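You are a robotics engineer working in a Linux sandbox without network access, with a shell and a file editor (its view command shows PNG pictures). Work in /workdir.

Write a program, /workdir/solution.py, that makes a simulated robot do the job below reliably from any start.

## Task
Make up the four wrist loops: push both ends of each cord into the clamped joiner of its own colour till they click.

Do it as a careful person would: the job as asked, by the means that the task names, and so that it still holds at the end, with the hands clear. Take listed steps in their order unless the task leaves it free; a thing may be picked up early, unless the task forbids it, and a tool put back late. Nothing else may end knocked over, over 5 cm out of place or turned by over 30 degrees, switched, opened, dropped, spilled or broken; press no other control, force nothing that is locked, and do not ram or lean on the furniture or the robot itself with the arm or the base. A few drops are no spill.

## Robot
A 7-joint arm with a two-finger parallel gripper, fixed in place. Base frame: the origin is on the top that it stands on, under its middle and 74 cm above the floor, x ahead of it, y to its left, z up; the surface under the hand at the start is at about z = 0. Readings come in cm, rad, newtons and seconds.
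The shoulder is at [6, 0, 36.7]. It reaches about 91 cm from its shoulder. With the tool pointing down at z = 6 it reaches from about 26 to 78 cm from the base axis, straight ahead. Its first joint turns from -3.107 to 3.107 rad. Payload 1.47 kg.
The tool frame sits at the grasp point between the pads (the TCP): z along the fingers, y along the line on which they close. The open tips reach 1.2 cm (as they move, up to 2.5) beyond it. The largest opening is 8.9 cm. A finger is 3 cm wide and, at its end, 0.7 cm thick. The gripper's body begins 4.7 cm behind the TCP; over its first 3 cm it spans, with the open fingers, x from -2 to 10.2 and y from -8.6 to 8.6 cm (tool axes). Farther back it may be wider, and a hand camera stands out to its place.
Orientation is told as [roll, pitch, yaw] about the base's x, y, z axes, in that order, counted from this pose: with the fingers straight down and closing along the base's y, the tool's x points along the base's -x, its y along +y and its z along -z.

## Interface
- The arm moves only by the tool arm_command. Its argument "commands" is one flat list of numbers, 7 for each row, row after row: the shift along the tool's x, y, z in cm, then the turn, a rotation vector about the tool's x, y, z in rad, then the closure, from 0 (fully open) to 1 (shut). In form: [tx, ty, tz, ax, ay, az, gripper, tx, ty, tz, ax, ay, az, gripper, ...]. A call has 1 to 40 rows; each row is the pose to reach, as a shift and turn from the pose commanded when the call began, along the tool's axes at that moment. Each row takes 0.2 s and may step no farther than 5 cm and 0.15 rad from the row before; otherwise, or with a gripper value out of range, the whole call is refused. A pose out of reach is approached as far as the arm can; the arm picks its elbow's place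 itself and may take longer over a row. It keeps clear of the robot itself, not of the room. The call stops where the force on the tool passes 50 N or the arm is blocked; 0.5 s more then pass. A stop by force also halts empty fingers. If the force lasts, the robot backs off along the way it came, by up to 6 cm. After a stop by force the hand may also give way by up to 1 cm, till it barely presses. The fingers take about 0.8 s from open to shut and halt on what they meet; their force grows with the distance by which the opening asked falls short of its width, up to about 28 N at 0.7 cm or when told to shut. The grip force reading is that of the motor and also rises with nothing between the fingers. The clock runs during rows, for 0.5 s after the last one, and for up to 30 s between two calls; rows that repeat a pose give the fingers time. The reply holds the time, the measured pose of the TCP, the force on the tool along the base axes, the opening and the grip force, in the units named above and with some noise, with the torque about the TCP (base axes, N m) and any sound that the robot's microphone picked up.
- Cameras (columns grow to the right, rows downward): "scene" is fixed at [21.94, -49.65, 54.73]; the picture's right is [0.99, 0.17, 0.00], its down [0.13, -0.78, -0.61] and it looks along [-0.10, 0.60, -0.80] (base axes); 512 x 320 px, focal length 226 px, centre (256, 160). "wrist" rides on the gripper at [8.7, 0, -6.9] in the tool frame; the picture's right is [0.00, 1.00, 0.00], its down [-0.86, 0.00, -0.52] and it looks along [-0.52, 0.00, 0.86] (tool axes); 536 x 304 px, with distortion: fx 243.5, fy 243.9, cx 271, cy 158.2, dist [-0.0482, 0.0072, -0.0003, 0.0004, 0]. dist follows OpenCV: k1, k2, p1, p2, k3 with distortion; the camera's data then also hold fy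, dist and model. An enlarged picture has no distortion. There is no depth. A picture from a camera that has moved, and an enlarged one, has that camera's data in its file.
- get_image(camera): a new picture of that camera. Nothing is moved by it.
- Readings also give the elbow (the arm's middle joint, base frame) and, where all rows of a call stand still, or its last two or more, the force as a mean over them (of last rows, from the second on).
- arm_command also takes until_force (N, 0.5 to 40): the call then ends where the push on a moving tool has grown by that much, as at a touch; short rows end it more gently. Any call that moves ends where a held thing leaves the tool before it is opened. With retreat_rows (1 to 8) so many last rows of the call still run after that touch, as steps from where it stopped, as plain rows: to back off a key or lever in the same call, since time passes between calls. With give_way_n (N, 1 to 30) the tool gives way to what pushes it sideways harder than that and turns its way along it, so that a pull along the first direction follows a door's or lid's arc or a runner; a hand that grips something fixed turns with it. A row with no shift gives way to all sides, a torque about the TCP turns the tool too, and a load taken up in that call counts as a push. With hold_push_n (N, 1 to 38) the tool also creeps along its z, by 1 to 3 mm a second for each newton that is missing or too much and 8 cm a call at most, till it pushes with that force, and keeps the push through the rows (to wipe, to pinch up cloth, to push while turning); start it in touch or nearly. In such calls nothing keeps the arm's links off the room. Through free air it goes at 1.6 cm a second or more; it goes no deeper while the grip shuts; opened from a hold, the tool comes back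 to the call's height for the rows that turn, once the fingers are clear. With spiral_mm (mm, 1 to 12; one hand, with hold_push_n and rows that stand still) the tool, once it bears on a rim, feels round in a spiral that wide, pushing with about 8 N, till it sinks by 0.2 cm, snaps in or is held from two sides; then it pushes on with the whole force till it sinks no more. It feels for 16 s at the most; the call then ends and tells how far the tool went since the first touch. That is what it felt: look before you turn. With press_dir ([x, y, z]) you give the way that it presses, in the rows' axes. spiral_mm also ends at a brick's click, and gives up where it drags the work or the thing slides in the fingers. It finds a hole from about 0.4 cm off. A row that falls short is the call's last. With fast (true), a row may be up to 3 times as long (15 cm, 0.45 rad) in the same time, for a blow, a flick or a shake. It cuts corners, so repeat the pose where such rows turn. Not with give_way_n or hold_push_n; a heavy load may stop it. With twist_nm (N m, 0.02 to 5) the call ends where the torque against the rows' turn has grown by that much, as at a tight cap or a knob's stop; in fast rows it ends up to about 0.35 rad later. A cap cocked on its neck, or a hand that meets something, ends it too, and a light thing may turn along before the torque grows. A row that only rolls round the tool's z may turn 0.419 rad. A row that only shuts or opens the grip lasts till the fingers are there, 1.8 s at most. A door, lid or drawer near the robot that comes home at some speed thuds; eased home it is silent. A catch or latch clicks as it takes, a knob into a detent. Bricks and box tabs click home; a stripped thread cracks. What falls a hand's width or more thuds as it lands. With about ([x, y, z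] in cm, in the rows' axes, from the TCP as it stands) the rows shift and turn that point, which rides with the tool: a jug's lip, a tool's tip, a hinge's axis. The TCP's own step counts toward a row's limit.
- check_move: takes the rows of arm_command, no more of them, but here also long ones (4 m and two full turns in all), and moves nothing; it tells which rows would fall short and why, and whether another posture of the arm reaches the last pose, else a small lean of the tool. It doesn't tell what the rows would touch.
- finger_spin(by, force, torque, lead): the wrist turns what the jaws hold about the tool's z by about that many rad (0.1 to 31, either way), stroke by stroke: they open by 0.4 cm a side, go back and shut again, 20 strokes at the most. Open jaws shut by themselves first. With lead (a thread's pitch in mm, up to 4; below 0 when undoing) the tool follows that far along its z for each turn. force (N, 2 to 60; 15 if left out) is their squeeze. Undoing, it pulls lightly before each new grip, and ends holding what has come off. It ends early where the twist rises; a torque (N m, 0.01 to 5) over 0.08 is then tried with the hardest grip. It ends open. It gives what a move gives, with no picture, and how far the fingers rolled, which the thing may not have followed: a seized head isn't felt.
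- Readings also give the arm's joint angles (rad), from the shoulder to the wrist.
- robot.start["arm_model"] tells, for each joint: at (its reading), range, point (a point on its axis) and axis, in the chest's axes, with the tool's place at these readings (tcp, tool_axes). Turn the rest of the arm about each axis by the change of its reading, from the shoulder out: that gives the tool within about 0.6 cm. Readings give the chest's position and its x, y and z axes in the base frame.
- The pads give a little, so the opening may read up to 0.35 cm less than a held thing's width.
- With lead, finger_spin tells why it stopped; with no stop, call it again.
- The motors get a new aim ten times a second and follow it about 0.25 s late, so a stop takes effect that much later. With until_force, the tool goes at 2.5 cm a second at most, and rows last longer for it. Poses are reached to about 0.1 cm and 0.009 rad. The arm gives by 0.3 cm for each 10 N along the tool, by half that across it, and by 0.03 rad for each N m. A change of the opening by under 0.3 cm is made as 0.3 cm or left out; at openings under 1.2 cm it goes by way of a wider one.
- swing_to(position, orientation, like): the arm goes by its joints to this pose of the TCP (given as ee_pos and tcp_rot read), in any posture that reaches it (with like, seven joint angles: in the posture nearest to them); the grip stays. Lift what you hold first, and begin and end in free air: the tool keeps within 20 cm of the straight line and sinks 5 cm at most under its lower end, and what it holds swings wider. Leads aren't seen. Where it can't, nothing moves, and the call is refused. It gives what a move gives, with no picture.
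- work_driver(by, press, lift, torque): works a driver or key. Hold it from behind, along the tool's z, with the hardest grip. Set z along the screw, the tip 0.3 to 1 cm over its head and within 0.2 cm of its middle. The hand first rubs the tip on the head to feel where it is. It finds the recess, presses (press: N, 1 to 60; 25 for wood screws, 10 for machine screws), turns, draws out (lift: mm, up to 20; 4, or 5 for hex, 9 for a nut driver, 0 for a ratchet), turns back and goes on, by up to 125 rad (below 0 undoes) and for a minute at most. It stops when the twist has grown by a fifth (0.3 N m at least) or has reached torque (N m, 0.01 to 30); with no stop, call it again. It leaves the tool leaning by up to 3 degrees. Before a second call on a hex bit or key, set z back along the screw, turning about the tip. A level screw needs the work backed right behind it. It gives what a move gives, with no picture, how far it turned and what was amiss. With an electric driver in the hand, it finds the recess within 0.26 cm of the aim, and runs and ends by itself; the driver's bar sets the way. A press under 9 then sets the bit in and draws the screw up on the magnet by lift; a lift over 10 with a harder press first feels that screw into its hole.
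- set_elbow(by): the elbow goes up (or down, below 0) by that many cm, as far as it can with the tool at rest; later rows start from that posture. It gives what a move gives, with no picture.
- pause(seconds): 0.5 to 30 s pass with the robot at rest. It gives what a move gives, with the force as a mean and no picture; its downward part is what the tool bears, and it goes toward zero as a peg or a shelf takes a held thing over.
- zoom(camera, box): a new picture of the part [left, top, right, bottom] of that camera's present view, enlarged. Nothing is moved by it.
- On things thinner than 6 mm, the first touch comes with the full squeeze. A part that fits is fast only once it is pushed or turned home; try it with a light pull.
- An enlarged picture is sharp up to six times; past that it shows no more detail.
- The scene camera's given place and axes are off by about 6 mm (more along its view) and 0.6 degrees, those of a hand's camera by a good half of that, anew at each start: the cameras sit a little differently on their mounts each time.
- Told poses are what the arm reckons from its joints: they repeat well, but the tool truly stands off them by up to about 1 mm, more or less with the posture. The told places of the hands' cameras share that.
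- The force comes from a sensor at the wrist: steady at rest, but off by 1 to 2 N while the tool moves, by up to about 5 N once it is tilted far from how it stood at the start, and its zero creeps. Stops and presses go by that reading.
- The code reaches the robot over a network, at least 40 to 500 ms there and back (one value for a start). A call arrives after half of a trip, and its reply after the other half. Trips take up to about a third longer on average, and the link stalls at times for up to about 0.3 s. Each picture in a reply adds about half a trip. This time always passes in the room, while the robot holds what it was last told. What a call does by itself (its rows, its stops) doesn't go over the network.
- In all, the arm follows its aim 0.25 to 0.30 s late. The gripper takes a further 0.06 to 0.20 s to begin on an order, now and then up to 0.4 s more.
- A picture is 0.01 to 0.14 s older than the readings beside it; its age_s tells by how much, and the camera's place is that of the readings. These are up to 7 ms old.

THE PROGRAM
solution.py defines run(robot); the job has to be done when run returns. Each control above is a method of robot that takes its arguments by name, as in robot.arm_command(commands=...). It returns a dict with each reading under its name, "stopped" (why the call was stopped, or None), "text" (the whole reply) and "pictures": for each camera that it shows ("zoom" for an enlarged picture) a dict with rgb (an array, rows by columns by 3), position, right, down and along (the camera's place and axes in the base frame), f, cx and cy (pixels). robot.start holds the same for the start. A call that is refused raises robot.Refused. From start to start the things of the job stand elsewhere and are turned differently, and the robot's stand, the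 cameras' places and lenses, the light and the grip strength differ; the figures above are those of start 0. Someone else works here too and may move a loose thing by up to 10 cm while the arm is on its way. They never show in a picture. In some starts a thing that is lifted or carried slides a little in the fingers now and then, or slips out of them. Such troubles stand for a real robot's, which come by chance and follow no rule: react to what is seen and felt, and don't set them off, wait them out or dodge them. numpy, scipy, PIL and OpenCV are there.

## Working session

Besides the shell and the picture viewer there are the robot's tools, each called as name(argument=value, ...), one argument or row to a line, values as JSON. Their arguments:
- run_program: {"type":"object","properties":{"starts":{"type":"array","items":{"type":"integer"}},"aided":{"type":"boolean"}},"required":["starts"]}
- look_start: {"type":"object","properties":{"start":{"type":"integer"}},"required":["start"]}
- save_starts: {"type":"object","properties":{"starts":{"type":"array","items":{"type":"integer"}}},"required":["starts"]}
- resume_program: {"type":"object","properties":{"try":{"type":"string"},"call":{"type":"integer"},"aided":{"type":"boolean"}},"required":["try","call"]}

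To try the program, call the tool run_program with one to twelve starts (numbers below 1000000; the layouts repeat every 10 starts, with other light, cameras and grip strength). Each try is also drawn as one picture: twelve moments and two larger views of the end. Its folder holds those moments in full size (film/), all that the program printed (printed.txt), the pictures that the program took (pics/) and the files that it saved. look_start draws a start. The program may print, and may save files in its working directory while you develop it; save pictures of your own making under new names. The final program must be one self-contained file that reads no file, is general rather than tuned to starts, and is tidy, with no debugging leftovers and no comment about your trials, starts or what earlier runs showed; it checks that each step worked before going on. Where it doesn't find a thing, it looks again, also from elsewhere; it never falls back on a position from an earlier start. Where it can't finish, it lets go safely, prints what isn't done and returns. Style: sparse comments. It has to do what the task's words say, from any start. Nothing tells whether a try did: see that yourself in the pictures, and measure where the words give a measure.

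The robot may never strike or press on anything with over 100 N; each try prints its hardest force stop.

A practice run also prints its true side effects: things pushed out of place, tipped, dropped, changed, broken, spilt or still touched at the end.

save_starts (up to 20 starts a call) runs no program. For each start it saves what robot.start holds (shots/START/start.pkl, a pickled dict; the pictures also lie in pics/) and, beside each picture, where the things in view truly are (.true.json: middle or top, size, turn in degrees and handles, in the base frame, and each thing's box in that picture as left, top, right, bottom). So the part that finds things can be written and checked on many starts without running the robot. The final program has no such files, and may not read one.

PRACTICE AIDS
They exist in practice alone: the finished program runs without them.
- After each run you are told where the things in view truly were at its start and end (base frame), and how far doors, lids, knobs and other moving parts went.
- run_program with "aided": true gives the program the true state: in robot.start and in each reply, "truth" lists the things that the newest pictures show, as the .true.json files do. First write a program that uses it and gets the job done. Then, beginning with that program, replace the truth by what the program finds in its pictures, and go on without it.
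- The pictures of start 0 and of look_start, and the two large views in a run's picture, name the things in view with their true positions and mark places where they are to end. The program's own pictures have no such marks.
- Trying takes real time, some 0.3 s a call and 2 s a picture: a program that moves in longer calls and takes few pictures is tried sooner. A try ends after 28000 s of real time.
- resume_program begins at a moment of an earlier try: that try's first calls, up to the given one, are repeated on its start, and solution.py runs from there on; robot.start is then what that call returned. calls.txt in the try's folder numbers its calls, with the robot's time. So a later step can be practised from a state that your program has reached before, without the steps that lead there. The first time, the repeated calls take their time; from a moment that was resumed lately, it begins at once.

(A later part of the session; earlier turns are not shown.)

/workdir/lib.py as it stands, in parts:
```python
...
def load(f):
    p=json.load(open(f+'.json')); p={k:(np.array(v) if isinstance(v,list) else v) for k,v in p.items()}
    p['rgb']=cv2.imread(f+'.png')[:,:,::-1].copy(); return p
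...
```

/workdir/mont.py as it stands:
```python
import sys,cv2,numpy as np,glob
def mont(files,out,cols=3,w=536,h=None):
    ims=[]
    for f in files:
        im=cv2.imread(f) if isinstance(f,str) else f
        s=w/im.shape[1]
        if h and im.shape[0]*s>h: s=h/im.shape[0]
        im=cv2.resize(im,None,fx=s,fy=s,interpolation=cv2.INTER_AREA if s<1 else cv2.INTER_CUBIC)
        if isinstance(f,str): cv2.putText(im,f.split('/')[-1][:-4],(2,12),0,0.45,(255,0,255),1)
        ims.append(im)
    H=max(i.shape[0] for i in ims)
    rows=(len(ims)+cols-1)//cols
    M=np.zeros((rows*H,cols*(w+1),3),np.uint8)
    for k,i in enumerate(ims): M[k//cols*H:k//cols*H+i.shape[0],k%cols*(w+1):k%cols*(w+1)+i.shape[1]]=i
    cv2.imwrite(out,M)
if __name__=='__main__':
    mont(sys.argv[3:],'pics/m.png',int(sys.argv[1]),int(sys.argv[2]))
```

```bash
cd /workdir; python3 mont.py 5 320 $(for i in $(seq 10 29); do echo shots/$i/pics/000_wrist.png; done); cp pics/m.png pics/m1.png;  python3 mont.py 5 320 $(for i in $(seq 10 29); do echo shots/$i/pics/000_scene.png; done); python3 -c "
import cv2,numpy as np
cv2.imwrite('pics/m.png',np.vstack([cv2.imread('pics/m1.png'),cv2.imread('pics/m.png')]))
import pickle,json
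for i in [0,10,20,7,17,27]:
    s=pickle.load(open(f'shots/{i}/start.pkl','rb'))
    print(i,s['ee_pos'],s['joint angles'],s['pictures']['scene']['position'],s['pictures']['scene']['f'],{k:v for k,v in s['pictures']['wrist'].items() if k in('f','fy','cx','cy','dist')},s['pictures']['wrist']['position']-s['ee_pos'],s['pictures']['wrist']['along'], s['pictures']['wrist']['rgb'].shape)
    print([ (t['name'],t['centre']) for t in json.load(open(f'shots/{i}/pics/000_scene.true.json'))['things'] if 'loop' in t['name']])
"
```

```text
0 [36.86, -24.35, 26.6] [-0.792, -0.178, 0.12, 2.417, 0.03, 0.901, 2.45] [ 21.94 -49.65  54.73] 225.5 {'f': 243.5, 'cx': 271.0, 'cy': 158.2, 'fy': 243.9, 'dist': array([-0.0482,  0.0072, -0.0003,  0.0004,  0.    ])} [-8.62  0.08  6.89] [ 5.176e-01 -6.000e-04 -8.557e-01] (304, 536, 3)
[('red loop cord', [54.7, -23.6, 0.3]), ('black loop cord', [9.7, -29.6, 0.2]), ('green loop cord', [78.5, -14.5, 0.3]), ('blue loop cord', [19.1, -14.6, 0.3])]
10 [40.02, -28.98, 31.39] [-0.757, -0.059, 0.051, 2.147, 0.003, 1.056, 2.433] [ 22.05 -64.57  54.81] 195.8 {'f': 243.5, 'cx': 271.0, 'cy': 158.2, 'fy': 243.9, 'dist': array([-0.0482,  0.0072, -0.0003,  0.0004,  0.    ])} [-8.6   0.06  6.91] [ 5.162e-01  2.000e-04 -8.565e-01] (304, 536, 3)
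[('red loop cord', [54.7, -23.6, 0.3]), ('black loop cord', [9.7, -29.6, 0.2]), ('green loop cord', [78.5, -14.5, 0.3]), ('blue loop cord', [19.1, -14.6, 0.3])]
20 [19.94, -40.58, 33.34] [-1.306, -0.136, 0.063, 2.173, 0.009, 1.107, 1.892] [ 39.94 -49.85  70.64] 217.1 {'f': 243.5, 'cx': 271.0, 'cy': 158.2, 'fy': 243.9, 'dist': array([-0.0482,  0.0072, -0.0003,  0.0004,  0.    ])} [-8.59  0.07  6.91] [ 5.169e-01 -3.000e-04 -8.560e-01] (304, 536, 3)
[('red loop cord', [54.7, -23.6, 0.3]), ('black loop cord', [9.7, -29.6, 0.2]), ('green loop cord', [78.5, -14.5, 0.3]), ('blue loop cord', [19.1, -14.6, 0.3])]
7 [45.79, 6.68, 28.27] [1.524, -0.569, -1.23, 2.32, -0.602, 1.114, -2.498] [ 22.29 -64.62  54.87] 206.3 {'f': 243.5, 'cx': 271.0, 'cy': 158.2, 'fy': 243.9, 'dist': array([-0.0482,  0.0072, -0.0003,  0.0004,  0.    ])} [-8.59  0.08  6.88] [ 5.171e-01  7.000e-04 -8.559e-01] (304, 536, 3)
[('red loop cord', [65.3, -29.3, 0.2]), ('black loop cord', [17.9, -16.7, 0.3]), ('green loop cord', [78.4, -12.3, 0.3]), ('blue loop cord', [21.2, -8.6, 0.4]), ('wrist loop card', [42.2, 16.2, 9.0])]
17 [45.42, 8.84, 28.65] [1.562, -0.555, -1.216, 2.313, -0.581, 1.115, -2.457] [ 22.16 -64.61  70.79] 190.9 {'f': 243.5, 'cx': 271.0, 'cy': 158.2, 'fy': 243.9, 'dist': array([-0.0482,  0.0072, -0.0003,  0.0004,  0.    ])} [-8.58  0.06  6.89] [ 5.161e-01  2.000e-04 -8.565e-01] (304, 536, 3)
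[('red loop cord', [65.3, -29.3, 0.2]), ('black loop cord', [17.9, -16.7, 0.3]), ('green loop cord', [78.4, -12.3, 0.3]), ('blue loop cord', [21.2, -8.6, 0.4]), ('wrist loop card', [42.2, 16.2, 9.0])]
27 [45.57, 8.28, 30.81] [1.567, -0.628, -1.183, 2.269, -0.618, 1.211, -2.433] [ 21.93 -49.65  70.73] 217.3 {'f': 243.5, 'cx': 271.0, 'cy': 158.2, 'fy': 243.9, 'dist': array([-0.0482,  0.0072, -0.0003,  0.0004,  0.    ])} [-8.62  0.06  6.95] [ 0.5173  0.0024 -0.8558] (304, 536, 3)
[('red loop cord', [65.3, -29.3, 0.2]), ('black loop cord', [17.9, -16.7, 0.3]), ('green loop cord', [78.4, -12.3, 0.3]), ('blue loop cord', [21.2, -8.6, 0.4]), ('wrist loop card', [42.2, 16.2, 9.0])]
```

View /workdir/pics/m.png

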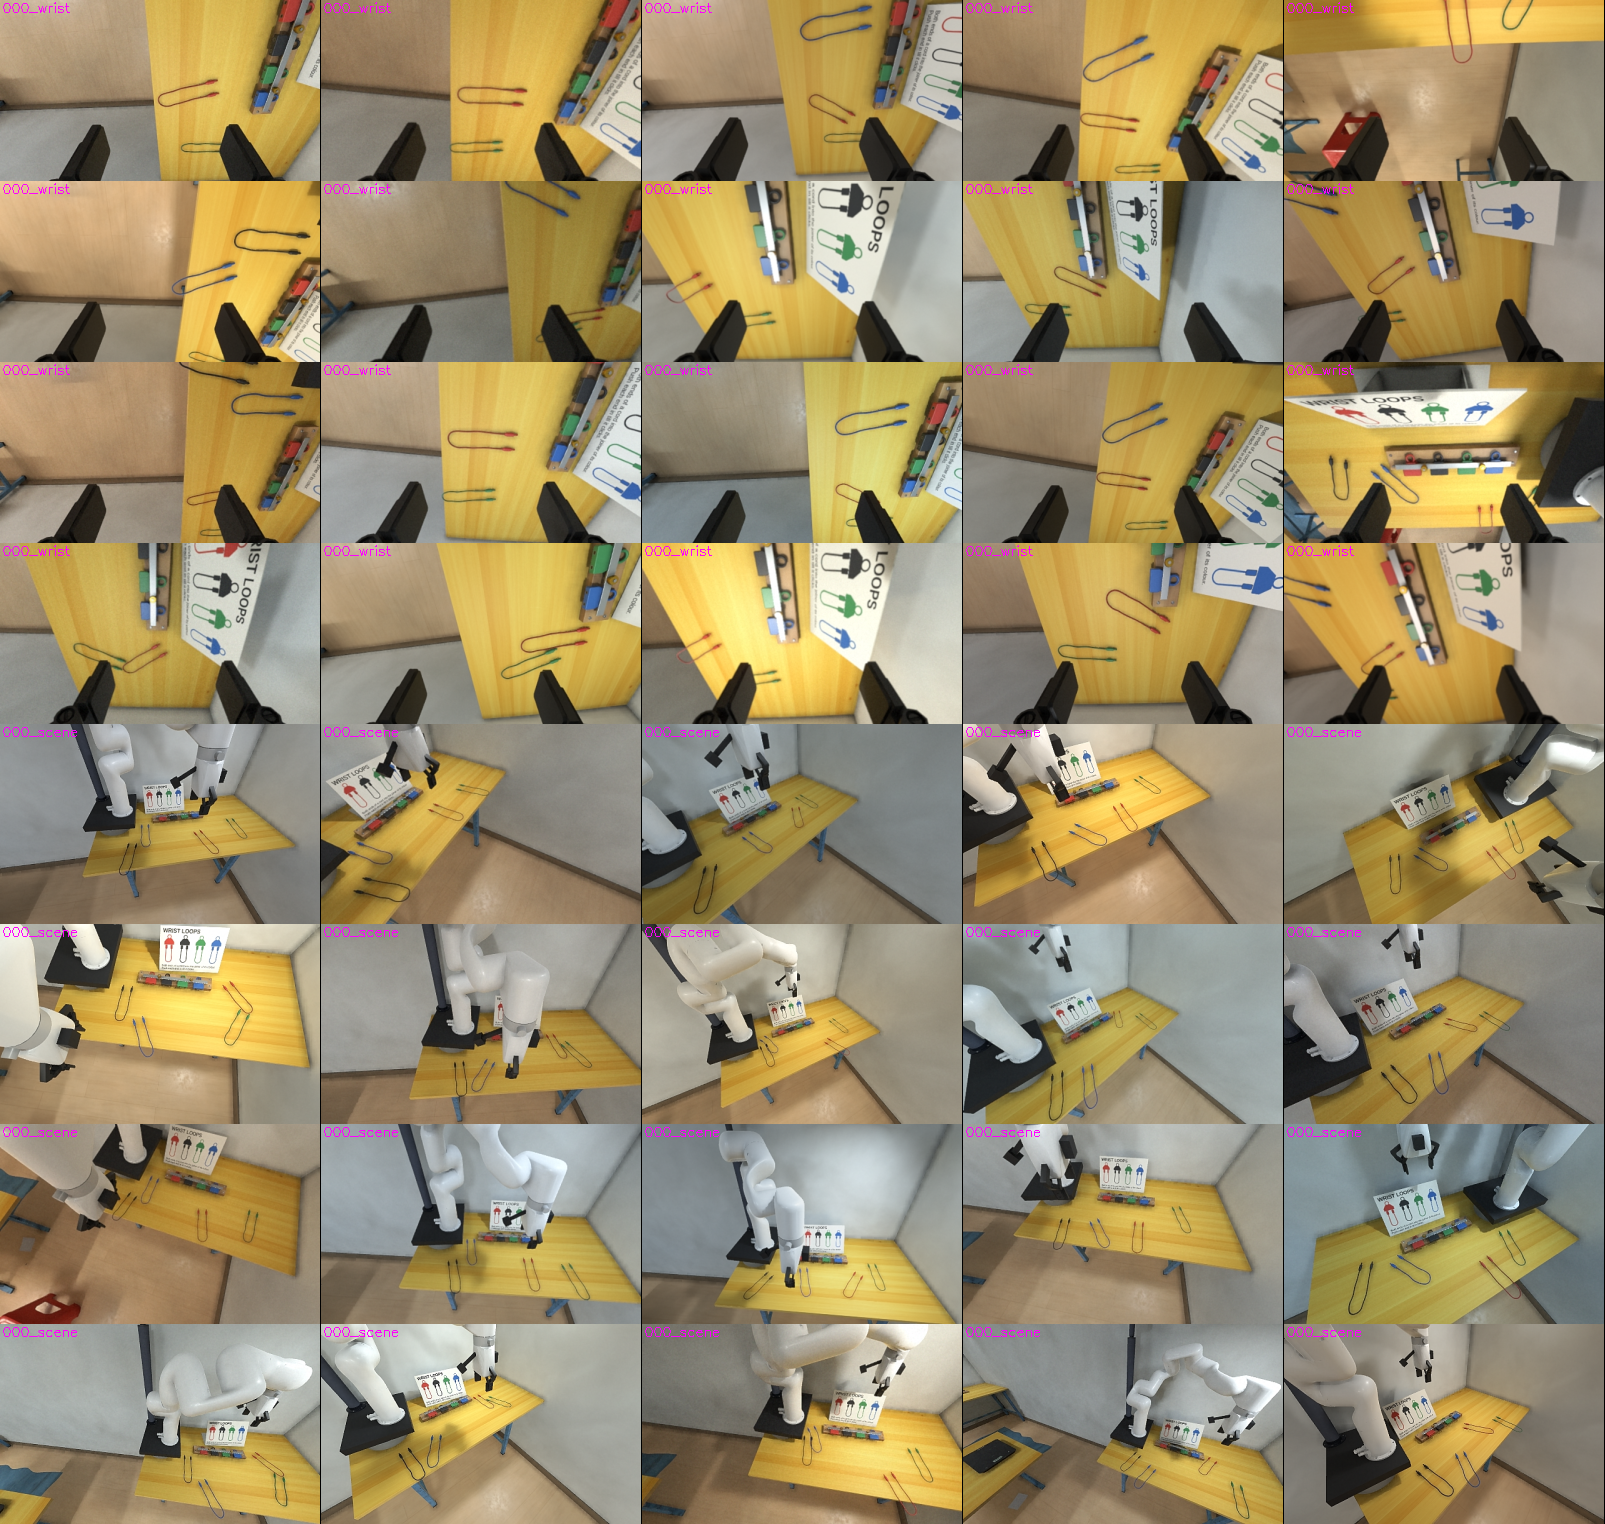

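```bash
cd /workdir; mkdir -p parts; cat > parts/a_head.py <<'EOF'
"""Makes up four wrist loops: both ends of each cord go into the joiner of its colour.

Lengths are in cm, angles in rad, and all places are in the robot's base frame.
"""
import cv2
import numpy as np
from scipy import ndimage
from scipy.optimize import least_squares, minimize
from scipy.spatial import cKDTree
from scipy.spatial.transform import Rotation

COLOURS = ("red", "black", "green", "blue")
UP = np.array([0.0, 0.0, 1.0])
TOOL_DOWN = np.diag([-1.0, 1.0, -1.0])

JOINER_PITCH = 7.3
HOLE_PITCH = 2.5
HOLE_HEIGHT = 3.0
RIM_RADIUS = 0.36


def heading(angle):
    return np.array([np.cos(angle), np.sin(angle), 0.0])


def wrap(angle):
    return (angle + np.pi) % (2 * np.pi) - np.pi


def turn(vector):
    return Rotation.from_rotvec(vector).as_matrix()


def tool_axes(yaw, lean=0.0):
    """Fingers down, the camera looking along yaw; a positive lean raises its view."""
    return turn(UP * yaw) @ turn([0.0, -lean, 0.0]) @ TOOL_DOWN


def ramp(value, low, high):
    return np.clip((value - low) / (high - low), 0.0, 1.0)


def blur(image, sigma):
    return cv2.GaussianBlur(image, (0, 0), sigma)


def sample(image, pixels):
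    pixels = np.asarray(pixels, float)
    return ndimage.map_coordinates(image, [pixels[..., 1], pixels[..., 0]], order=1, mode="nearest")


class View:
    """A picture with its camera. mount corrects the camera's place (3) and turn (3) in its own axes."""

    def __init__(self, picture, mount=np.zeros(6)):
        self.rgb = np.asarray(picture["rgb"], np.float32)[..., :3]
        self.told_position = np.array(picture["position"], float)
        axes = np.array([picture[k] for k in ("right", "down", "along")], float).T
        self.told_axes = Rotation.from_matrix(axes).as_matrix()
        self.focal = np.array([picture["f"], picture.get("fy", picture["f"])], float)
        self.centre = np.array([picture["cx"], picture["cy"]], float)
        self.dist = np.array(picture.get("dist", np.zeros(5)), float)
        self.set_mount(mount)

    def set_mount(self, mount):
        self.position = self.told_position + self.told_axes @ mount[:3]
        self.axes = self.told_axes @ turn(mount[3:])

    def project(self, points):
        local = (np.asarray(points, float) - self.position) @ self.axes
        depth = np.maximum(local[..., 2], 1e-3)
        x, y = local[..., 0] / depth, local[..., 1] / depth
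        r2 = np.minimum(x * x + y * y, 3.0)
        k1, k2, p1, p2, k3 = self.dist
        scale = 1 + r2 * (k1 + r2 * (k2 + r2 * k3))
        bent = np.stack([x * scale + 2 * p1 * x * y + p2 * (r2 + 2 * x * x),
                         y * scale + 2 * p2 * x * y + p1 * (r2 + 2 * y * y)], -1)
        return np.where(local[..., 2:] > 1.0, bent * self.focal + self.centre, -1e3)

    def holds(self, pixels, margin=0):
        size = np.array(self.rgb.shape[1::-1]) - 1
        return np.all((pixels >= margin) & (pixels <= size - margin), -1)

    def warp(self, points, image=None):
        """The picture at a grid of points, and which of them it covers."""
        pixels = self.project(points).astype(np.float32)
        image = self.rgb if image is None else image
        patch = cv2.remap(image, pixels[..., 0], pixels[..., 1], cv2.INTER_LINEAR, borderMode=cv2.BORDER_REPLICATE)
        return patch, self.holds(pixels)


class Grid:
    """A level square raster round a point."""

    def __init__(self, centre, half, step):
        self.step = step
        self.origin = np.asarray(centre, float)[:2] - half
        self.size = int(2 * half / step) + 1

    def points(self, z):
        x, y = np.meshgrid(*(o + self.step * np.arange(self.size) for o in self.origin))
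        return np.stack([x, y, np.full_like(x, z)], -1)

    def pixels(self, points):
        return (np.asarray(points)[..., :2] - self.origin) / self.step

    def place(self, row, column, z=0.0):
        return np.array([*(self.origin + self.step * np.array([column, row])), z])


def log_colours(rgb):
    logs = np.log(rgb + 8.0)
    return logs[..., 0] - logs[..., 1], logs[..., 2] - logs[..., 1], logs[..., 1]


def is_wood(rgb):
    warm, cool, _ = log_colours(rgb)
    return (cool < -0.55) & (warm > -0.15) & (warm < 0.45) & (rgb[..., 1] > 50)


def wood_colour(rgb):
    wood = is_wood(rgb)
    return np.median(rgb[wood], 0) if wood.sum() > 200 else np.float32([220, 185, 70])


def colour_maps(rgb, wood):
    """How much each pixel looks like each colour (0 to 1), judged against the table's wood."""
    warm, cool, light = log_colours(rgb)
    wood_warm, _, wood_light = log_colours(wood)
    warm, light = warm - wood_warm, light - wood_light
    bluish = ramp(cool, -0.15, 0.1)
    return {"red": ramp(warm, 0.15, 0.6) * ramp(cool, -0.9, -0.6),
            "green": ramp(-warm, 0.12, 0.55) * (1 - bluish),
            "blue": ramp(-warm, 0.25, 0.55) * bluish,
            "black": ramp(-light, 0.3, 1.0) * ramp(cool, -0.7, -0.25) * ramp(-abs(warm + 0.12), -0.5, -0.3)}


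class Rail:
    """The clamp: the middle of its row of holes, and the heading in which ends go in."""

    def __init__(self, x, y, yaw):
        self.middle = np.array([x, y, HOLE_HEIGHT])
        self.yaw = yaw
        self.inward = heading(yaw)
        self.along = heading(yaw - np.pi / 2)

    def joiner(self, colour):
        return self.middle + self.along * JOINER_PITCH * (COLOURS.index(colour) - 1.5)

    def hole(self, colour, side):
        return self.joiner(colour) + self.along * side * HOLE_PITCH / 2

    def holes(self):
        return np.array([self.hole(colour, side) for colour in COLOURS for side in (-1, 1)])

    def local(self, points):
        """Distance along the rail, and out in front of it."""
        offset = np.asarray(points)[..., :2] - self.middle[:2]
        return offset @ self.along[:2], -offset @ self.inward[:2]


def find_rail(view):
    """The rail's rough pose from its row of coloured joiners, and how well it fits (0 to 1)."""
    grid = Grid([0, 0], 85, 0.4)
    patch, seen = view.warp(grid.points(3.5))
    wood = wood_colour(patch[seen]) if seen.any() else wood_colour(view.rgb)
    maps = {k: blur(m * seen, 1.5) for k, m in colour_maps(patch, wood).items()}
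    warm, cool, _ = log_colours(patch)
    maps["black"] = blur(ramp(cool, -0.45, -0.15) * ramp(-patch[..., 0] / wood[0], -0.9, -0.5) * seen, 1.5)
    brown = blur(ramp(warm - cool, 0.2, 0.45) * seen, 1.5)
    table = blur(np.float32(is_wood(patch) & seen), 3)
    rows, columns = np.nonzero(maps["green"] > 0.25)
    if not len(rows):
        return None, 0.0
    seeds = np.stack([columns, rows], -1)
    best = (None, 0.0)
    for yaw in np.radians(np.arange(0, 360, 2)):
        inward, along = heading(yaw)[:2], heading(yaw - np.pi / 2)[:2]

        def at(image, slot, back=0.0):
            return sample(image, seeds + (along * (slot - 2) * JOINER_PITCH + inward * back) / grid.step)

        fit = np.prod([at(maps[colour], slot) for slot, colour in enumerate(COLOURS)], 0) ** 0.25
        fit *= np.mean([at(brown, slot) for slot in (-0.55, 0.5, 1.5, 2.5, 3.55)], 0)
        fit *= np.mean([at(table, slot, -7) for slot in range(4)], 0)
        k = np.argmax(fit)
        if fit[k] > best[1]:
            middle = grid.place(rows[k], columns[k])[:2] - along * JOINER_PITCH / 2 - inward * 1.2
            best = (Rail(*middle, yaw), fit[k])
    return best
EOF
cat > t_rail.py <<'EOF'
import pickle,time,sys
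exec(open('parts/a_head.py').read())
np.set_printoptions(precision=1,suppress=True)
for l in range(10):
  for i in range(l,30,10):
    s=pickle.load(open(f'shots/{i}/start.pkl','rb')); out=[]
    for c in ['scene','wrist']:
        r,f=find_rail(View(s['pictures'][c]))
        out.append(f"{f:.2f} {r.middle[:2]} {np.degrees(r.yaw):.0f}".ljust(26) if r else 'none'.ljust(26))
    print(i,*out,s['joint angles'])
EOF
time python3 t_rail.py
```

```text
0 0.00 [48.4 -7.4] 204       0.85 [43.  -2.3] 92        [-0.792, -0.178, 0.12, 2.417, 0.03, 0.901, 2.45]
10 0.77 [41.8 -2.7] 92        0.67 [42.6 -1.9] 92        [-0.757, -0.059, 0.051, 2.147, 0.003, 1.056, 2.433]
20 0.93 [41.8 -3.1] 92        0.84 [42.6 -2.1] 94        [-1.306, -0.136, 0.063, 2.173, 0.009, 1.107, 1.892]
1 0.89 [42.  -9.4] 84        0.00 [47.5 -6.6] 182       [-1.19, 0.695, 1.527, 2.084, -0.773, 1.157, -2.445]
11 0.87 [40.4 -8.6] 84        0.70 [40.4 -8.6] 84        [-0.813, -0.026, 0.03, 2.244, 0.002, 0.922, 2.358]
21 0.62 [40.  -8.2] 84        0.14 [40.8 -8.7] 80        [-0.73, -0.016, 0.054, 2.166, 0.0, 0.99, 2.466]
2 0.00 [46.5 28.5] 86        0.49 [43.6 -3.6] 100       [-0.857, 0.084, -0.049, 2.108, 0.003, 0.949, 2.234]
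12 0.71 [42.6 -3.9] 92        0.69 [43.  -2.3] 92        [-0.688, -0.202, 0.047, 2.19, 0.01, 1.154, 2.498]
22 0.30 [43.  -3.9] 92        0.51 [44.2 -3.1] 92        [-0.946, -0.091, 0.042, 2.208, 0.003, 1.025, 2.236]
3 0.91 [ 42.  -11.9] 80      0.00 [42.1  3.9] 88        [-1.52, -0.438, 0.099, 2.457, 0.047, 1.122, 1.691]
13 0.91 [ 43.6 -11.1] 80      0.87 [ 42.8 -12.3] 80      [-1.04, -0.342, 0.07, 2.517, 0.028, 0.963, 2.152]
23 0.86 [ 43.6 -11.9] 80      0.01 [42.8  2.1] 80        [-1.178, -0.276, 0.096, 2.346, 0.026, 1.061, 2.04]
4 0.78 [  7.5 -37.8] 182     none                       [-1.192, 0.148, -0.058, 1.981, 0.01, 1.014, 1.888]
14 0.80 [  7.5 -36.2] 182     none                       [-0.799, -0.211, 0.112, 2.314, 0.028, 1.038, 2.438]
24 0.59 [  8.3 -35.8] 182     0.68 [  8.3 -35.8] 182     [-2.021, -0.161, 0.073, 2.316, 0.014, 0.984, 1.185]
5 0.87 [44.1 -6.9] 88        0.05 [44.  2.] 44          [1.553, -0.524, -1.236, 2.332, -0.569, 1.072, -2.48]
15 0.91 [42.2 -6.6] 90        0.67 [42.9 -5.4] 90        [-1.323, -0.024, 0.002, 2.206, 0.0, 0.962, 1.822]
25 0.79 [42.9 -6.5] 88        0.02 [44.7  2. ] 36        [1.51, -0.707, -1.243, 2.138, -0.684, 1.335, -2.594]
6 0.87 [36.   0.4] 100       none                       [-1.152, 0.086, -0.045, 1.993, 0.003, 1.061, 1.941]
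16 none                       0.77 [36.8  0.4] 100       [-1.089, -0.145, 0.061, 2.227, 0.01, 1.059, 2.107]
26 0.81 [37.6  2.1] 98        0.00 [46.7  1.8] 234       [-0.291, 0.047, -0.157, 2.152, 0.01, 0.942, 2.688]
7 0.88 [42.6 -2.1] 94        none                       [1.524, -0.569, -1.23, 2.32, -0.602, 1.114, -2.498]
17 0.87 [42.6 -2.5] 94        none                       [1.562, -0.555, -1.216, 2.313, -0.581, 1.115, -2.457]
27 0.89 [43.  -0.9] 94        none                       [1.567, -0.628, -1.183, 2.269, -0.618, 1.211, -2.433]
8 0.84 [38.6  1. ] 90        0.21 [39.9 -1. ] 96        [-1.023, -0.253, 0.487, 2.414, 0.145, 0.956, 2.512]
18 0.69 [38.2 -1.8] 90        0.30 [39.  -1.1] 92        [1.225, -0.569, -0.682, 2.323, -0.358, 1.295, -2.414]
28 0.83 [37.4  0.5] 92        0.00 [46.4  2.6] 204       [1.237, 0.855, -1.691, 2.005, 0.871, 1.375, 2.4]
9 0.88 [44.5  4.7] 102       0.01 [48.6  9.9] 208       [0.079, 0.115, 0.398, 2.108, -0.056, 0.929, -2.635]
19 0.73 [43.7  5.9] 102       0.20 [44.5  5. ] 104       [1.634, -0.637, -1.133, 2.271, -0.606, 1.239, -2.33]
29 0.76 [44.1  6.3] 102       0.53 [43.7  5.1] 102       [1.021, -0.445, -0.494, 2.484, -0.236, 1.066, -2.459]
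real	0m4.366s
user	0m4.152s
sys	0m0.402s
```

```bash
cd /workdir; cat > parts/b_rail.py <<'EOF'


def peak(score):
    """Sub-pixel row and column of a map's highest point."""
    where = np.unravel_index(np.argmax(score), score.shape)
    fine = np.array(where, float)
    for axis in range(2):
        line = score[:, where[1]] if axis == 0 else score[where[0]]
        k = where[axis]
        if 0 < k < len(line) - 1:
            fine[axis] += 0.5 * (line[k - 1] - line[k + 1]) / min(line[k - 1] - 2 * line[k] + line[k + 1], -1e-9)
    return fine


def rim_scores(view, rail, centre, half_width, half_height, step=0.025):
    """How well a hole's pale rim fits at each point of the joiners' face round centre."""
    reach = int(0.52 / step)
    across = step * np.arange(-int(half_width / step) - reach, int(half_width / step) + reach + 1)
    height = step * np.arange(-int(half_height / step) - reach, int(half_height / step) + reach + 1)
    points = centre + across[None, :, None] * rail.along + height[:, None, None] * UP
    patch, seen = view.warp(points)
    radius = step * np.hypot(*np.mgrid[-reach:reach + 1, -reach:reach + 1])
    template = np.exp(-0.5 * ((radius - RIM_RADIUS) / 0.05) ** 2).astype(np.float32)
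    score = cv2.matchTemplate(patch.min(2), template, cv2.TM_CCOEFF_NORMED)
    whole = ndimage.minimum_filter(seen, 2 * reach + 1)[reach:-reach, reach:-reach]
    return score * whole, points[reach:-reach, reach:-reach]


def point_at(points, fine):
    return np.array([ndimage.map_coordinates(points[..., k], fine[:, None], order=1)[0] for k in range(3)])


def find_holes(view, rail, colour, slack):
    """Pixels of a joiner's two holes, by side; empty where they don't show clearly."""
    step = 0.025
    score, points = rim_scores(view, rail, rail.joiner(colour), HOLE_PITCH / 2 + slack, slack, step)
    gap = round(HOLE_PITCH / step)
    loose = ndimage.maximum_filter(score, 9)
    pair = np.minimum(loose[:, :-gap], loose[:, gap:])
    row, column = np.unravel_index(np.argmax(pair), pair.shape)
    if pair[row, column] < 0.35:
        return {}
    found = {}
    for side, middle in ((-1, column), (1, column + gap)):
        window = np.s_[max(row - 8, 0):row + 9, max(middle - 8, 0):middle + 9]
        found[side] = view.project(point_at(points[window], peak(score[window])))
    return found


def adjust(sightings, rail):
    """The rail's pose and the hand camera's mount that best explain all hole sightings."""
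    def misses(unknown):
        trial = Rail(*unknown[:3])
        for view in {s[0] for s in sightings}:
            view.set_mount(unknown[3:])
        errors = [(view.project(trial.hole(colour, side)) - pixel) / view.focal[0]
                  * np.linalg.norm(trial.joiner(colour) - view.told_position)
                  for view, colour, side, pixel in sightings]
        return np.concatenate([np.ravel(errors) / 0.04, unknown[3:6] / 0.3, unknown[6:] / 0.007])

    best = least_squares(misses, [*rail.middle[:2], rail.yaw, *np.zeros(6)], loss="soft_l1", x_scale="jac").x
    return Rail(*best[:3]), best[3:], 0.04 * np.median(abs(misses(best)[:-6]))
EOF
cat > parts/d_arm.py <<'EOF'


class Arm:
    """Moves the tool by poses in the base frame and keeps the newest readings."""

    def __init__(self, robot):
        self.robot = robot
        self.sounds = []
        self.note(robot.start)
        self.position, self.axes = self.true_position, self.true_axes
        self.closure = 1 - self.width / FULL_OPENING
        self.mount = np.zeros(6)
        camera = View(robot.start["pictures"]["wrist"])
        self.camera_place = self.axes.T @ (camera.position - self.position)
        self.camera_along = self.axes.T @ camera.axes[:, 2]
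        self.wide = robot.start["pictures"]["wrist"]
        self.wide_pose = (self.position, self.axes)

    def note(self, reply):
        if reply.get("heard"):
            self.sounds.append(str(reply["heard"]))
        if "ee_pos" in reply:
            self.true_position = np.array(reply["ee_pos"], float)
            self.true_axes = Rotation.from_euler("xyz", reply["tcp_rot"]).as_matrix() @ TOOL_DOWN
            self.force = np.array(reply.get("mean force", reply["contact_force"]), float)
            self.width = reply["gripper_width"]
            self.squeeze = reply["grasp_force"]
            self.wrist_angle = reply["joint angles"][6]
        return reply

    @property
    def yaw(self):
        return np.arctan2(self.axes[1, 1], self.axes[0, 1]) - np.pi / 2

    @property
    def lean(self):
        return np.arcsin(np.clip(-self.axes[2, 0], -1, 1))

    @property
    def twist(self):
        """The tool's yaw from the radial direction; the wrist's range is about 0 to 2 pi of it."""
        by_joint = np.pi - self.wrist_angle
        return by_joint + wrap(self.yaw - polar(self.position)[1] - by_joint)

    def rows(self, poses):
        return [[*self.axes.T @ (position - self.position),
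                 *Rotation.from_matrix(self.axes.T @ axes).as_rotvec(), self.closure] for position, axes in poses]

    def send(self, poses, loaded=False, **options):
        """Runs closely spaced poses; returns why the arm stopped early, if it did."""
        while poses:
            rows = np.array(self.rows(poses[:40]))
            turned = np.linalg.norm(rows[:, 3:6], axis=1) > 2.8
            count = np.argmax(turned) if turned.any() else len(rows)
            reply = self.note(self.robot.arm_command(commands=rows[:count].ravel().tolist(), **options))
            (self.position, self.axes), poses = poses[count - 1], poses[count:]
            off = np.linalg.norm(self.true_position - self.position)
            if reply["stopped"] or (off > 1.0 and not loaded):
                self.position, self.axes = self.true_position, self.true_axes
                return reply["stopped"] or "fell short"
            if not loaded:
                self.position = self.position + 0.3 * (self.true_position - self.position)
                self.axes = turn(0.3 * Rotation.from_matrix(self.true_axes @ self.axes.T).as_rotvec()) @ self.axes
        return None

    def straight(self, position, axes=None, step=3.0, rest=0, **options):
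        spin = np.zeros(3) if axes is None else Rotation.from_matrix(axes @ self.axes.T).as_rotvec()
        shift = position - self.position
        count = int(max(np.linalg.norm(shift) / step, np.linalg.norm(spin) / 0.13)) + 1
        poses = [(self.position + shift * k / count, turn(spin * k / count) @ self.axes) for k in range(1, count + 1)]
        return self.send(poses + poses[-1:] * rest, **options)

    def settle(self, position, axes):
        """Takes out what is left between the tool and a pose nearby."""
        for _ in range(3):
            miss = position - self.true_position
            tilt = axes @ self.true_axes.T
            if np.linalg.norm(miss) < 0.05 and Rotation.from_matrix(tilt).magnitude() < 0.005:
                break
            self.straight(self.position + miss, tilt @ self.axes, loaded=True)

    def route(self, stations, step=4.0, turn_step=0.13):
        """Poses through (position, yaw, lean) stations, going round the base and within the wrist's range."""
        last = np.array([*polar(self.position), self.position[2], self.twist, self.lean])
        poses = []
        for position, yaw, lean in stations:
            radius, bearing = polar(position)
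            twist = last[3] if yaw is None else (yaw - bearing) % (2 * np.pi)
            change = np.array([radius, bearing, position[2], twist, lean]) - last
            change[1] = wrap(change[1])
            length = np.linalg.norm([change[0], change[1] * max(radius, last[0]), change[2]])
            count = int(max(length / step, np.hypot(change[1] + change[3], change[4]) / turn_step)) + 1
            for k in range(1, count + 1):
                r, b, z, t, tip = last + change * k / count
                poses.append((SHOULDER + r * heading(b) + z * UP, tool_axes(b + t, tip)))
            last = last + change
        return poses

    def travel(self, *stations, step=4.0, rest=0):
        poses = self.route(stations, step)
        return self.send(poses + poses[-1:] * rest)

    def can_travel(self, *stations):
        for scale in (1, 2, 4):
            poses = self.route(stations, 10.0 * scale, 0.6 * scale)
            if len(poses) <= 40:
                break
        try:
            reply = self.note(self.robot.check_move(commands=np.ravel(self.rows(poses)).tolist()))
        except self.robot.Refused:
            return False
        return "fall short" not in reply["text"]

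    def open_to(self, width, **options):
        self.closure = float(np.clip(1 - width / FULL_OPENING, 0, 1))
        return self.send([(self.position, self.axes)], **options)

    def camera_station(self, target, yaw, lean, distance):
        """The station that has target in the middle of the hand camera's picture."""
        axes = tool_axes(yaw, lean)
        return target - axes @ (self.camera_place + distance * self.camera_along), yaw, lean

    def picture(self, camera="wrist"):
        reply = self.note(self.robot.get_image(camera=camera))
        return View(reply["pictures"][camera], self.mount if camera == "wrist" else np.zeros(6))

    def close_up(self, points, margin):
        """An enlarged picture from the hand camera that shows these points."""
        position, axes = self.wide_pose
        wide = View(self.wide, self.mount)
        pixels = wide.project((np.atleast_2d(points) - self.true_position) @ self.true_axes @ axes.T + position)
        size = np.array(wide.rgb.shape[1::-1], float)
        share = np.clip(np.max((np.ptp(pixels, axis=0) + 2 * margin) / size), 1 / 6, 0.98)
        corner = np.clip((pixels.min(0) + pixels.max(0) - share * size) / 2, 0, size * (1 - share))
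        reply = self.note(self.robot.zoom(camera="wrist", box=[*corner.tolist(), *(corner + share * size).tolist()]))
        return View(reply["pictures"]["zoom"], self.mount)
EOF
python3 - <<'EOF'
s=open('/workdir/parts/a_head.py').read()
s=s.replace('''JOINER_PITCH = 7.3''','''SHOULDER = np.array([6.0, 0.0, 0.0])
FULL_OPENING = 8.88

JOINER_PITCH = 7.3''')
s=s.replace('''def turn(vector):''','''def polar(point):
    x, y = point[0] - SHOULDER[0], point[1] - SHOULDER[1]
    return np.hypot(x, y), np.arctan2(y, x)


def turn(vector):''')
open('/workdir/parts/a_head.py','w').write(s)
EOF
cat > parts/x_collect.py <<'EOF'

import pickle
def run(robot):
    np.set_printoptions(precision=3,suppress=True,linewidth=170)
    arm=Arm(robot); D={}
    rail,fit=max((find_rail(View(robot.start['pictures'][c])) for c in('scene','wrist')),key=lambda r:r[1])
    st=arm.camera_station(rail.middle-rail.inward*2,rail.yaw,0,38)
    print(arm.travel((st[0],None,0)),arm.twist)
    o=arm.note(robot.set_elbow(by=30)); print(o['joint angles'],o['elbow'],o['stopped'],o['ee_pos'],arm.position)
    print(arm.travel(st))
    rail,fit=find_rail(arm.picture()); print(fit,rail.middle,rail.yaw)
    S=[]
    for slot,dy,lean,dist in [(0,0,.35,20),(0,.6,.35,20),(-1,-.6,.35,19),(-1,0,-.15,17),(1,0,.6,16),(1,.6,.2,19),(1,-.6,.35,19)]:
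        tgt=rail.middle+rail.along*slot*JOINER_PITCH
        st=arm.camera_station(tgt,rail.yaw+dy,lean,dist)
        r=arm.travel(st,rest=2)
        cols=COLOURS[slot+1:slot+3]
        v=arm.close_up([rail.hole(c,s) for c in cols for s in(-1,1)],25)
        n=0
        for c in cols:
            for side,px in find_holes(v,rail,c,1.0).items(): S.append((v,c,side,px)); n+=1
        print(st[0],r,n)
    rail,mount,err=adjust(S,rail); print('CAL',rail.middle,np.degrees(rail.yaw),mount,err)
    arm.mount=mount
    D['S']=[(v.__dict__|{'rgb':v.rgb.astype(np.uint8)},c,s,p) for v,c,s,p in S]; D['mount']=mount; D['rail']=[*rail.middle[:2],rail.yaw]
    arm.open_to(0)
    D['views']=[]
    for al,out,dist in[(-20,14,36),(0,14,28),(22,12,36)]:
        tgt=rail.middle*[1,1,0]+rail.along*al-rail.inward*out
        st=arm.camera_station(tgt,rail.yaw,-.45,dist)
        print(arm.can_travel(st),arm.travel(st,rest=1),st[0],arm.true_position)
        o=robot.get_image(camera='wrist'); D['views'].append((o['pictures']['wrist'],o.get('truth')))
    arm.travel((rail.middle-rail.inward*15+UP*12,rail.yaw,0))
    arm.open_to(1.0)
    D['fingers']=(robot.zoom(camera='wrist',box=[225,180,315,260])['pictures']['zoom'],arm.true_position,arm.true_axes,arm.width)
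    pickle.dump(D,open('data.pkl','wb'))
EOF
cat parts/a_head.py parts/b_rail.py parts/d_arm.py parts/x_collect.py > solution.py
```

```text
(no output)
```

run_program(
  starts=[28,4],
  aided=true,
)

```text
start 28: the program ran to its end; ended at 45 s after 31 calls; force stops 0; side effects: none; picture: runs/012_start28/film.png
truly, at the start (base frame, cm): red loop cord middle [57.7, -4.1, 0.3]; red cord end middle [60.7, 5.4, 0.5], turned -31.0 degrees; red cord end middle [64.5, 3.2, 0.5], turned -31.0 degrees; black loop cord middle [7.6, -23.9, 0.3]; green loop cord middle [72.5, -19.7, 0.3]; green cord end middle [70.9, -9.9, 0.5], turned -3.0 degrees; green cord end middle [75.3, -10.1, 0.5], turned -3.0 degrees; blue loop cord middle [19.9, -30.0, 0.2]; wrist loop card middle [37.6, 16.4, 9.0], turned 6.0 degrees
truly, at the end (base frame, cm): red loop cord middle [57.7, -4.1, 0.3]; red cord end middle [60.7, 5.4, 0.5], turned -31.0 degrees; red cord end middle [64.5, 3.2, 0.5], turned -31.0 degrees; black loop cord middle [7.6, -23.9, 0.3]; black cord end middle [8.9, -14.0, 0.5], turned -20.0 degrees; black cord end middle [13.0, -15.5, 0.5], turned -20.0 degrees; green loop cord middle [72.5, -19.7, 0.3]; green cord end middle [70.9, -9.9, 0.5], turned -3.0 degrees; blue loop cord middle [19.9, -30.0, 0.2]; blue cord end middle [21.6, -20.2, 0.5], turned -22.0 degrees; blue cord end middle [25.7, -21.9, 0.5], turned -22.0 degrees; wrist loop card middle [37.6, 16.4, 9.0], turned 6.0 degrees
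stopped in row 5: the arm was blocked (upper arm on something outside); the commanded pose is now the measured one 0.10879793003042648
[2.311, 0.372, -2.704, 2.494, 0.201, 0.995, 2.862] [3.39, 6.08, 65.71] None [39.43, -12.59, 28.83] [ 39.47 -12.55  28.83]
None
0.89731765 [38.594 -0.727  3.   ] 1.6057029118347832
[38.873 -5.871 12.011] None 4
[41.728 -4.815 12.011] None 4
[29.04  -4.725 11.384] None 4
[31.36  -0.029 10.606] None 4
[46.108 -4.046  8.798] None 4
[47.788 -2.885 11.943] None 4
[43.631 -4.216 11.384] None 4
CAL [38.883 -0.482  3.   ] 91.39879627795935 [-0.009  0.153  0.24  -0.    -0.024  0.   ] 0.0922058366540404
True None [ 19.318 -13.578  25.903] [ 19.27 -13.69  25.8 ]
True None [ 39.283 -12.345  17.938] [ 39.33 -12.3   17.89]
True None [ 61.257 -10.553  25.903] [ 61.21 -10.51  25.87]

start 4: the program ran to its end; ended at 40 s after 32 calls; force stops 0; side effects: none; picture: runs/012_start4/film.png
truly, at the start (base frame, cm): red loop cord middle [35.1, -21.7, 0.2]; red cord end middle [25.9, -25.6, 0.5], turned 100.0 degrees; red cord end middle [25.2, -21.3, 0.5], turned 100.0 degrees; black loop cord middle [15.3, -73.3, 0.3]; black cord end middle [5.4, -72.4, 0.5], turned 72.0 degrees; black cord end middle [6.8, -68.2, 0.5], turned 72.0 degrees; green loop cord middle [26.4, -8.3, 0.3]; green cord end middle [16.5, -8.0, 0.5], turned 75.0 degrees; blue loop cord middle [17.2, -52.6, 0.3]; blue cord end middle [10.6, -60.0, 0.5], turned 125.0 degrees; blue cord end middle [8.0, -56.5, 0.5], turned 125.0 degrees; wrist loop card middle [-11.7, -43.5, 9.0], turned 92.0 degrees
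truly, at the end (base frame, cm): red loop cord middle [35.1, -21.7, 0.2]; red cord end middle [25.9, -25.6, 0.5], turned 100.0 degrees; red cord end middle [25.2, -21.3, 0.5], turned 100.0 degrees; black loop cord middle [15.3, -73.3, 0.3]; black cord end middle [5.4, -72.4, 0.5], turned 72.0 degrees; black cord end middle [6.8, -68.2, 0.5], turned 72.0 degrees; green loop cord middle [26.4, -8.3, 0.3]; green cord end middle [16.5, -8.0, 0.5], turned 75.0 degrees; green cord end middle [17.6, -3.7, 0.5], turned 75.0 degrees; blue loop cord middle [17.2, -52.6, 0.3]; blue cord end middle [10.6, -60.0, 0.5], turned 125.0 degrees; blue cord end middle [8.0, -56.5, 0.5], turned 125.0 degrees; wrist loop card middle [-11.7, -43.5, 9.0], turned 92.0 degrees
None 1.245475011345248
[-1.147, -0.182, -0.049, 2.36, -0.01, 0.96, 1.906] [5.7, -0.01, 66.49] None [20.56, -37.31, 28.57] [ 20.545 -37.281  28.626]
None
0.8972347 [  8.327 -35.806   3.   ] 3.1764992386296798
[ 13.455 -35.568  12.018] None 4
[ 12.425 -32.714  12.018] None 4
[ 12.291 -45.384  11.391] None 4
[  7.615 -43.076  10.603] None 4
[ 11.635 -28.327   8.806] None 4
[ 10.494 -26.653  11.947] None 4
[ 11.781 -30.793  11.391] None 4
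CAL [  7.833 -35.817   3.   ] 182.5256937819202 [-0.081 -0.024  0.081 -0.003 -0.008  0.001] 0.0817296373822361
True None [ 21.279 -55.182  25.898] [ 21.33 -55.19  25.89]
True None [ 19.662 -35.235  17.932] [ 19.68 -35.21  17.91]
True stopped in row 7: the arm was blocked (upper arm on something outside); the commanded pose is now the measured one [ 17.43  -13.311  25.898] [ 19.57 -20.5   22.76]
```

```bash
cd /workdir; python3 mont.py 4 400 runs/012_start28/film/0[0-3]*.png runs/012_start4/film/0[0,8,9]*.png runs/012_start4/film/10*.png; python3 -c "
import pickle
for i in range(30):
    s=pickle.load(open(f'shots/{i}/start.pkl','rb')); print(i,s['ee_pos'],s['elbow'],end='; ')
"
```

```text
0 [36.86, -24.35, 26.6] [6.41, 0.51, 66.51]; 1 [52.97, 6.62, 25.72] [17.92, -15.6, 59.11]; 2 [35.47, -37.47, 27.18] [10.8, -5.91, 65.51]; 3 [11.48, -33.74, 32.85] [6.1, 7.69, 65.41]; 4 [21.95, -47.63, 28.69] [9.21, -8.9, 64.91]; 5 [45.5, 8.51, 27.59] [10.7, -13.3, 62.9]; 6 [23.92, -45.66, 30.9] [8.9, -7.21, 65.39]; 7 [45.79, 6.68, 28.27] [10.29, -14.52, 62.31]; 8 [39.56, -19.06, 28.1] [6.6, 3.73, 66.21]; 9 [48.83, 21.51, 26.24] [14.01, 2.69, 65.3]; 10 [40.02, -28.98, 31.39] [8.67, -2.22, 66.31]; 11 [37.23, -31.09, 26.93] [9.22, -3.19, 66.09]; 12 [39.24, -24.53, 35.0] [5.61, 0.68, 66.51]; 13 [26.03, -29.16, 28.28] [3.9, 4.41, 66.11]; 14 [37.11, -25.26, 31.04] [5.7, 1.21, 66.41]; 15 [17.03, -43.19, 28.12] [7.1, -4.38, 66.11]; 16 [27.88, -36.16, 31.74] [6.69, -0.68, 66.5]; 17 [45.42, 8.84, 28.65] [10.79, -13.89, 62.6]; 18 [38.53, 13.56, 36.65] [4.9, -12.69, 63.6]; 19 [43.92, 12.15, 31.8] [11.69, -15.3, 61.6]; 20 [19.94, -40.58, 33.34] [6.6, -1.08, 66.4]; 21 [41.39, -28.28, 29.12] [9.79, -3.01, 66.09]; 22 [32.91, -34.15, 30.57] [7.72, -1.9, 66.42]; 23 [24.33, -34.07, 32.05] [5.31, 2.89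, 66.3]; 24 [-8.95, -38.14, 29.31] [6.1, -0.6, 66.51]; 25 [48.55, -0.2, 33.28] [9.9, -18.01, 60.13]; 26 [47.95, -20.11, 27.25] [12.02, -2.7, 65.69]; 27 [45.57, 8.28, 30.81] [10.8, -15.61, 61.61]; 28 [53.14, -5.3, 29.98] [18.01, 18.79, 56.4]; 29 [36.82, 16.15, 30.49] [3.7, -8.5, 65.08]; 
```

View /workdir/pics/m.png

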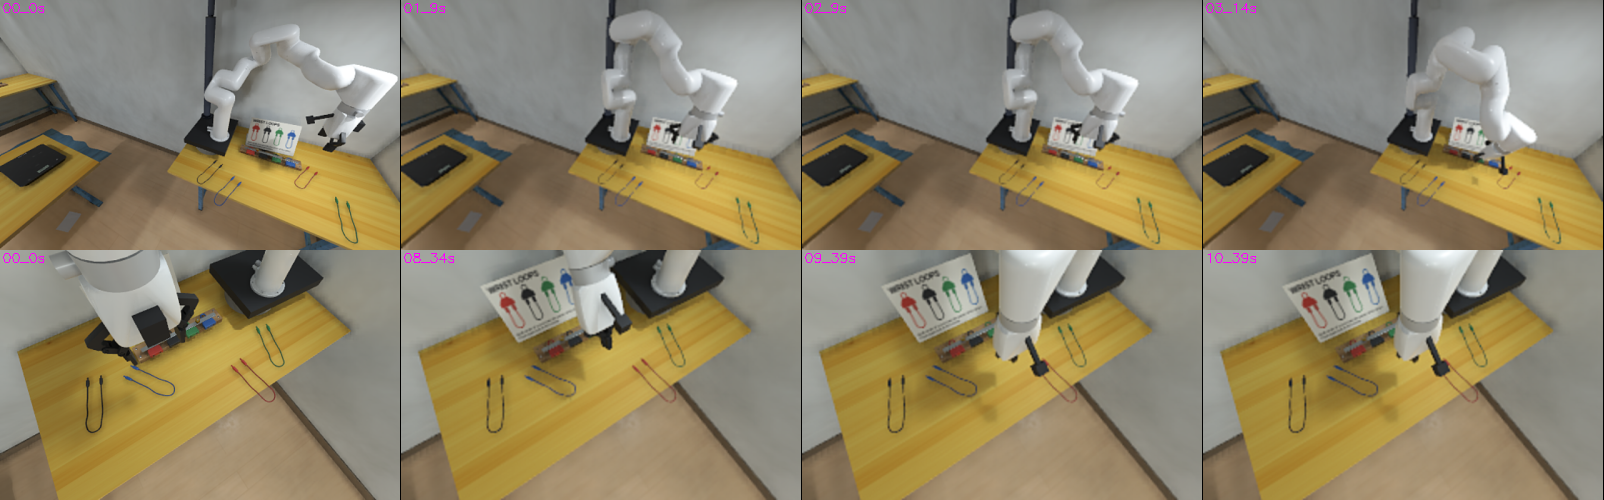

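```bash
cd /workdir; cat > t_cal.py <<'EOF'
import pickle,sys
exec(open('parts/a_head.py').read()+open('parts/b_rail.py').read())
np.set_printoptions(precision=3,suppress=True,linewidth=170)
def mk(d):
    v=View.__new__(View); v.__dict__=dict(d); v.rgb=v.rgb.astype(np.float32); return v
for f in sys.argv[1:]:
    D=pickle.load(open(f+'/data.pkl','rb'))
    S=[(mk(v),c,s,p) for v,c,s,p in D['S']]
    def mis(u):
        global JOINER_PITCH,HOLE_PITCH,HOLE_HEIGHT
        JOINER_PITCH,HOLE_PITCH,HOLE_HEIGHT=u[9:12]
        r=Rail(*u[:3]); e=[]
        for v,c,s,p in S:
            v.set_mount(u[3:9]); e.append((v.project(r.hole(c,s))-p)/v.focal[0]*np.linalg.norm(r.joiner(c)-v.position))
        return np.concatenate([np.ravel(e)/.04,u[3:6]/.3,u[6:9]/.007])
    u=least_squares(mis,[*D['rail'],*np.zeros(6),7.3,2.5,3.0],x_scale='jac').x
    print(f,u,np.median(abs(mis(u)[:-6]))*.04)
    if len(sys.argv)<4: print((mis(u)[:-6]*.04).reshape(-1,8))
EOF
python3 t_cal.py runs/012_start28 runs/012_start4; python3 mont.py 4 400 runs/012_start28/pics/*zoom.png
```

```text
runs/012_start28 [38.792 -0.493  1.599 -0.489  0.102 -0.468  0.     0.001 -0.002  7.602  2.6    2.926] 0.006036120552581181
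[[ 0.024 -0.     0.023 -0.     0.02   0.001  0.022  0.001]
 [-0.006 -0.008 -0.007 -0.007 -0.01  -0.005 -0.012 -0.003]
 [-0.012  0.009 -0.012  0.009 -0.012  0.01  -0.009  0.009]
 [ 0.01   0.002  0.006  0.002 -0.     0.003 -0.     0.002]
 [-0.006 -0.002 -0.008 -0.002 -0.013 -0.003 -0.012 -0.003]
 [ 0.002  0.002  0.002  0.005 -0.001  0.005 -0.003  0.008]
 [ 0.004 -0.008  0.001 -0.006 -0.001 -0.007  0.002 -0.009]]
runs/012_start4 [  7.863 -35.924   3.183  -0.311  -0.051  -0.675  -0.003   0.006   0.003   7.59    2.595   3.031] 0.005370492581076607
[[-0.001  0.004  0.002  0.004 -0.     0.005  0.     0.006]
 [ 0.005  0.009  0.004  0.008 -0.004  0.001 -0.007 -0.002]
 [-0.01   0.    -0.005 -0.002 -0.002 -0.005  0.002 -0.007]
 [ 0.007 -0.002  0.004 -0.002 -0.005 -0.001 -0.011  0.012]
 [-0.015 -0.005 -0.015 -0.006 -0.02  -0.009 -0.021 -0.01 ]
 [ 0.016  0.012  0.015  0.01   0.006 -0.001  0.004 -0.002]
 [ 0.01   0.003  0.012 -0.     0.012 -0.009  0.014 -0.011]]
```

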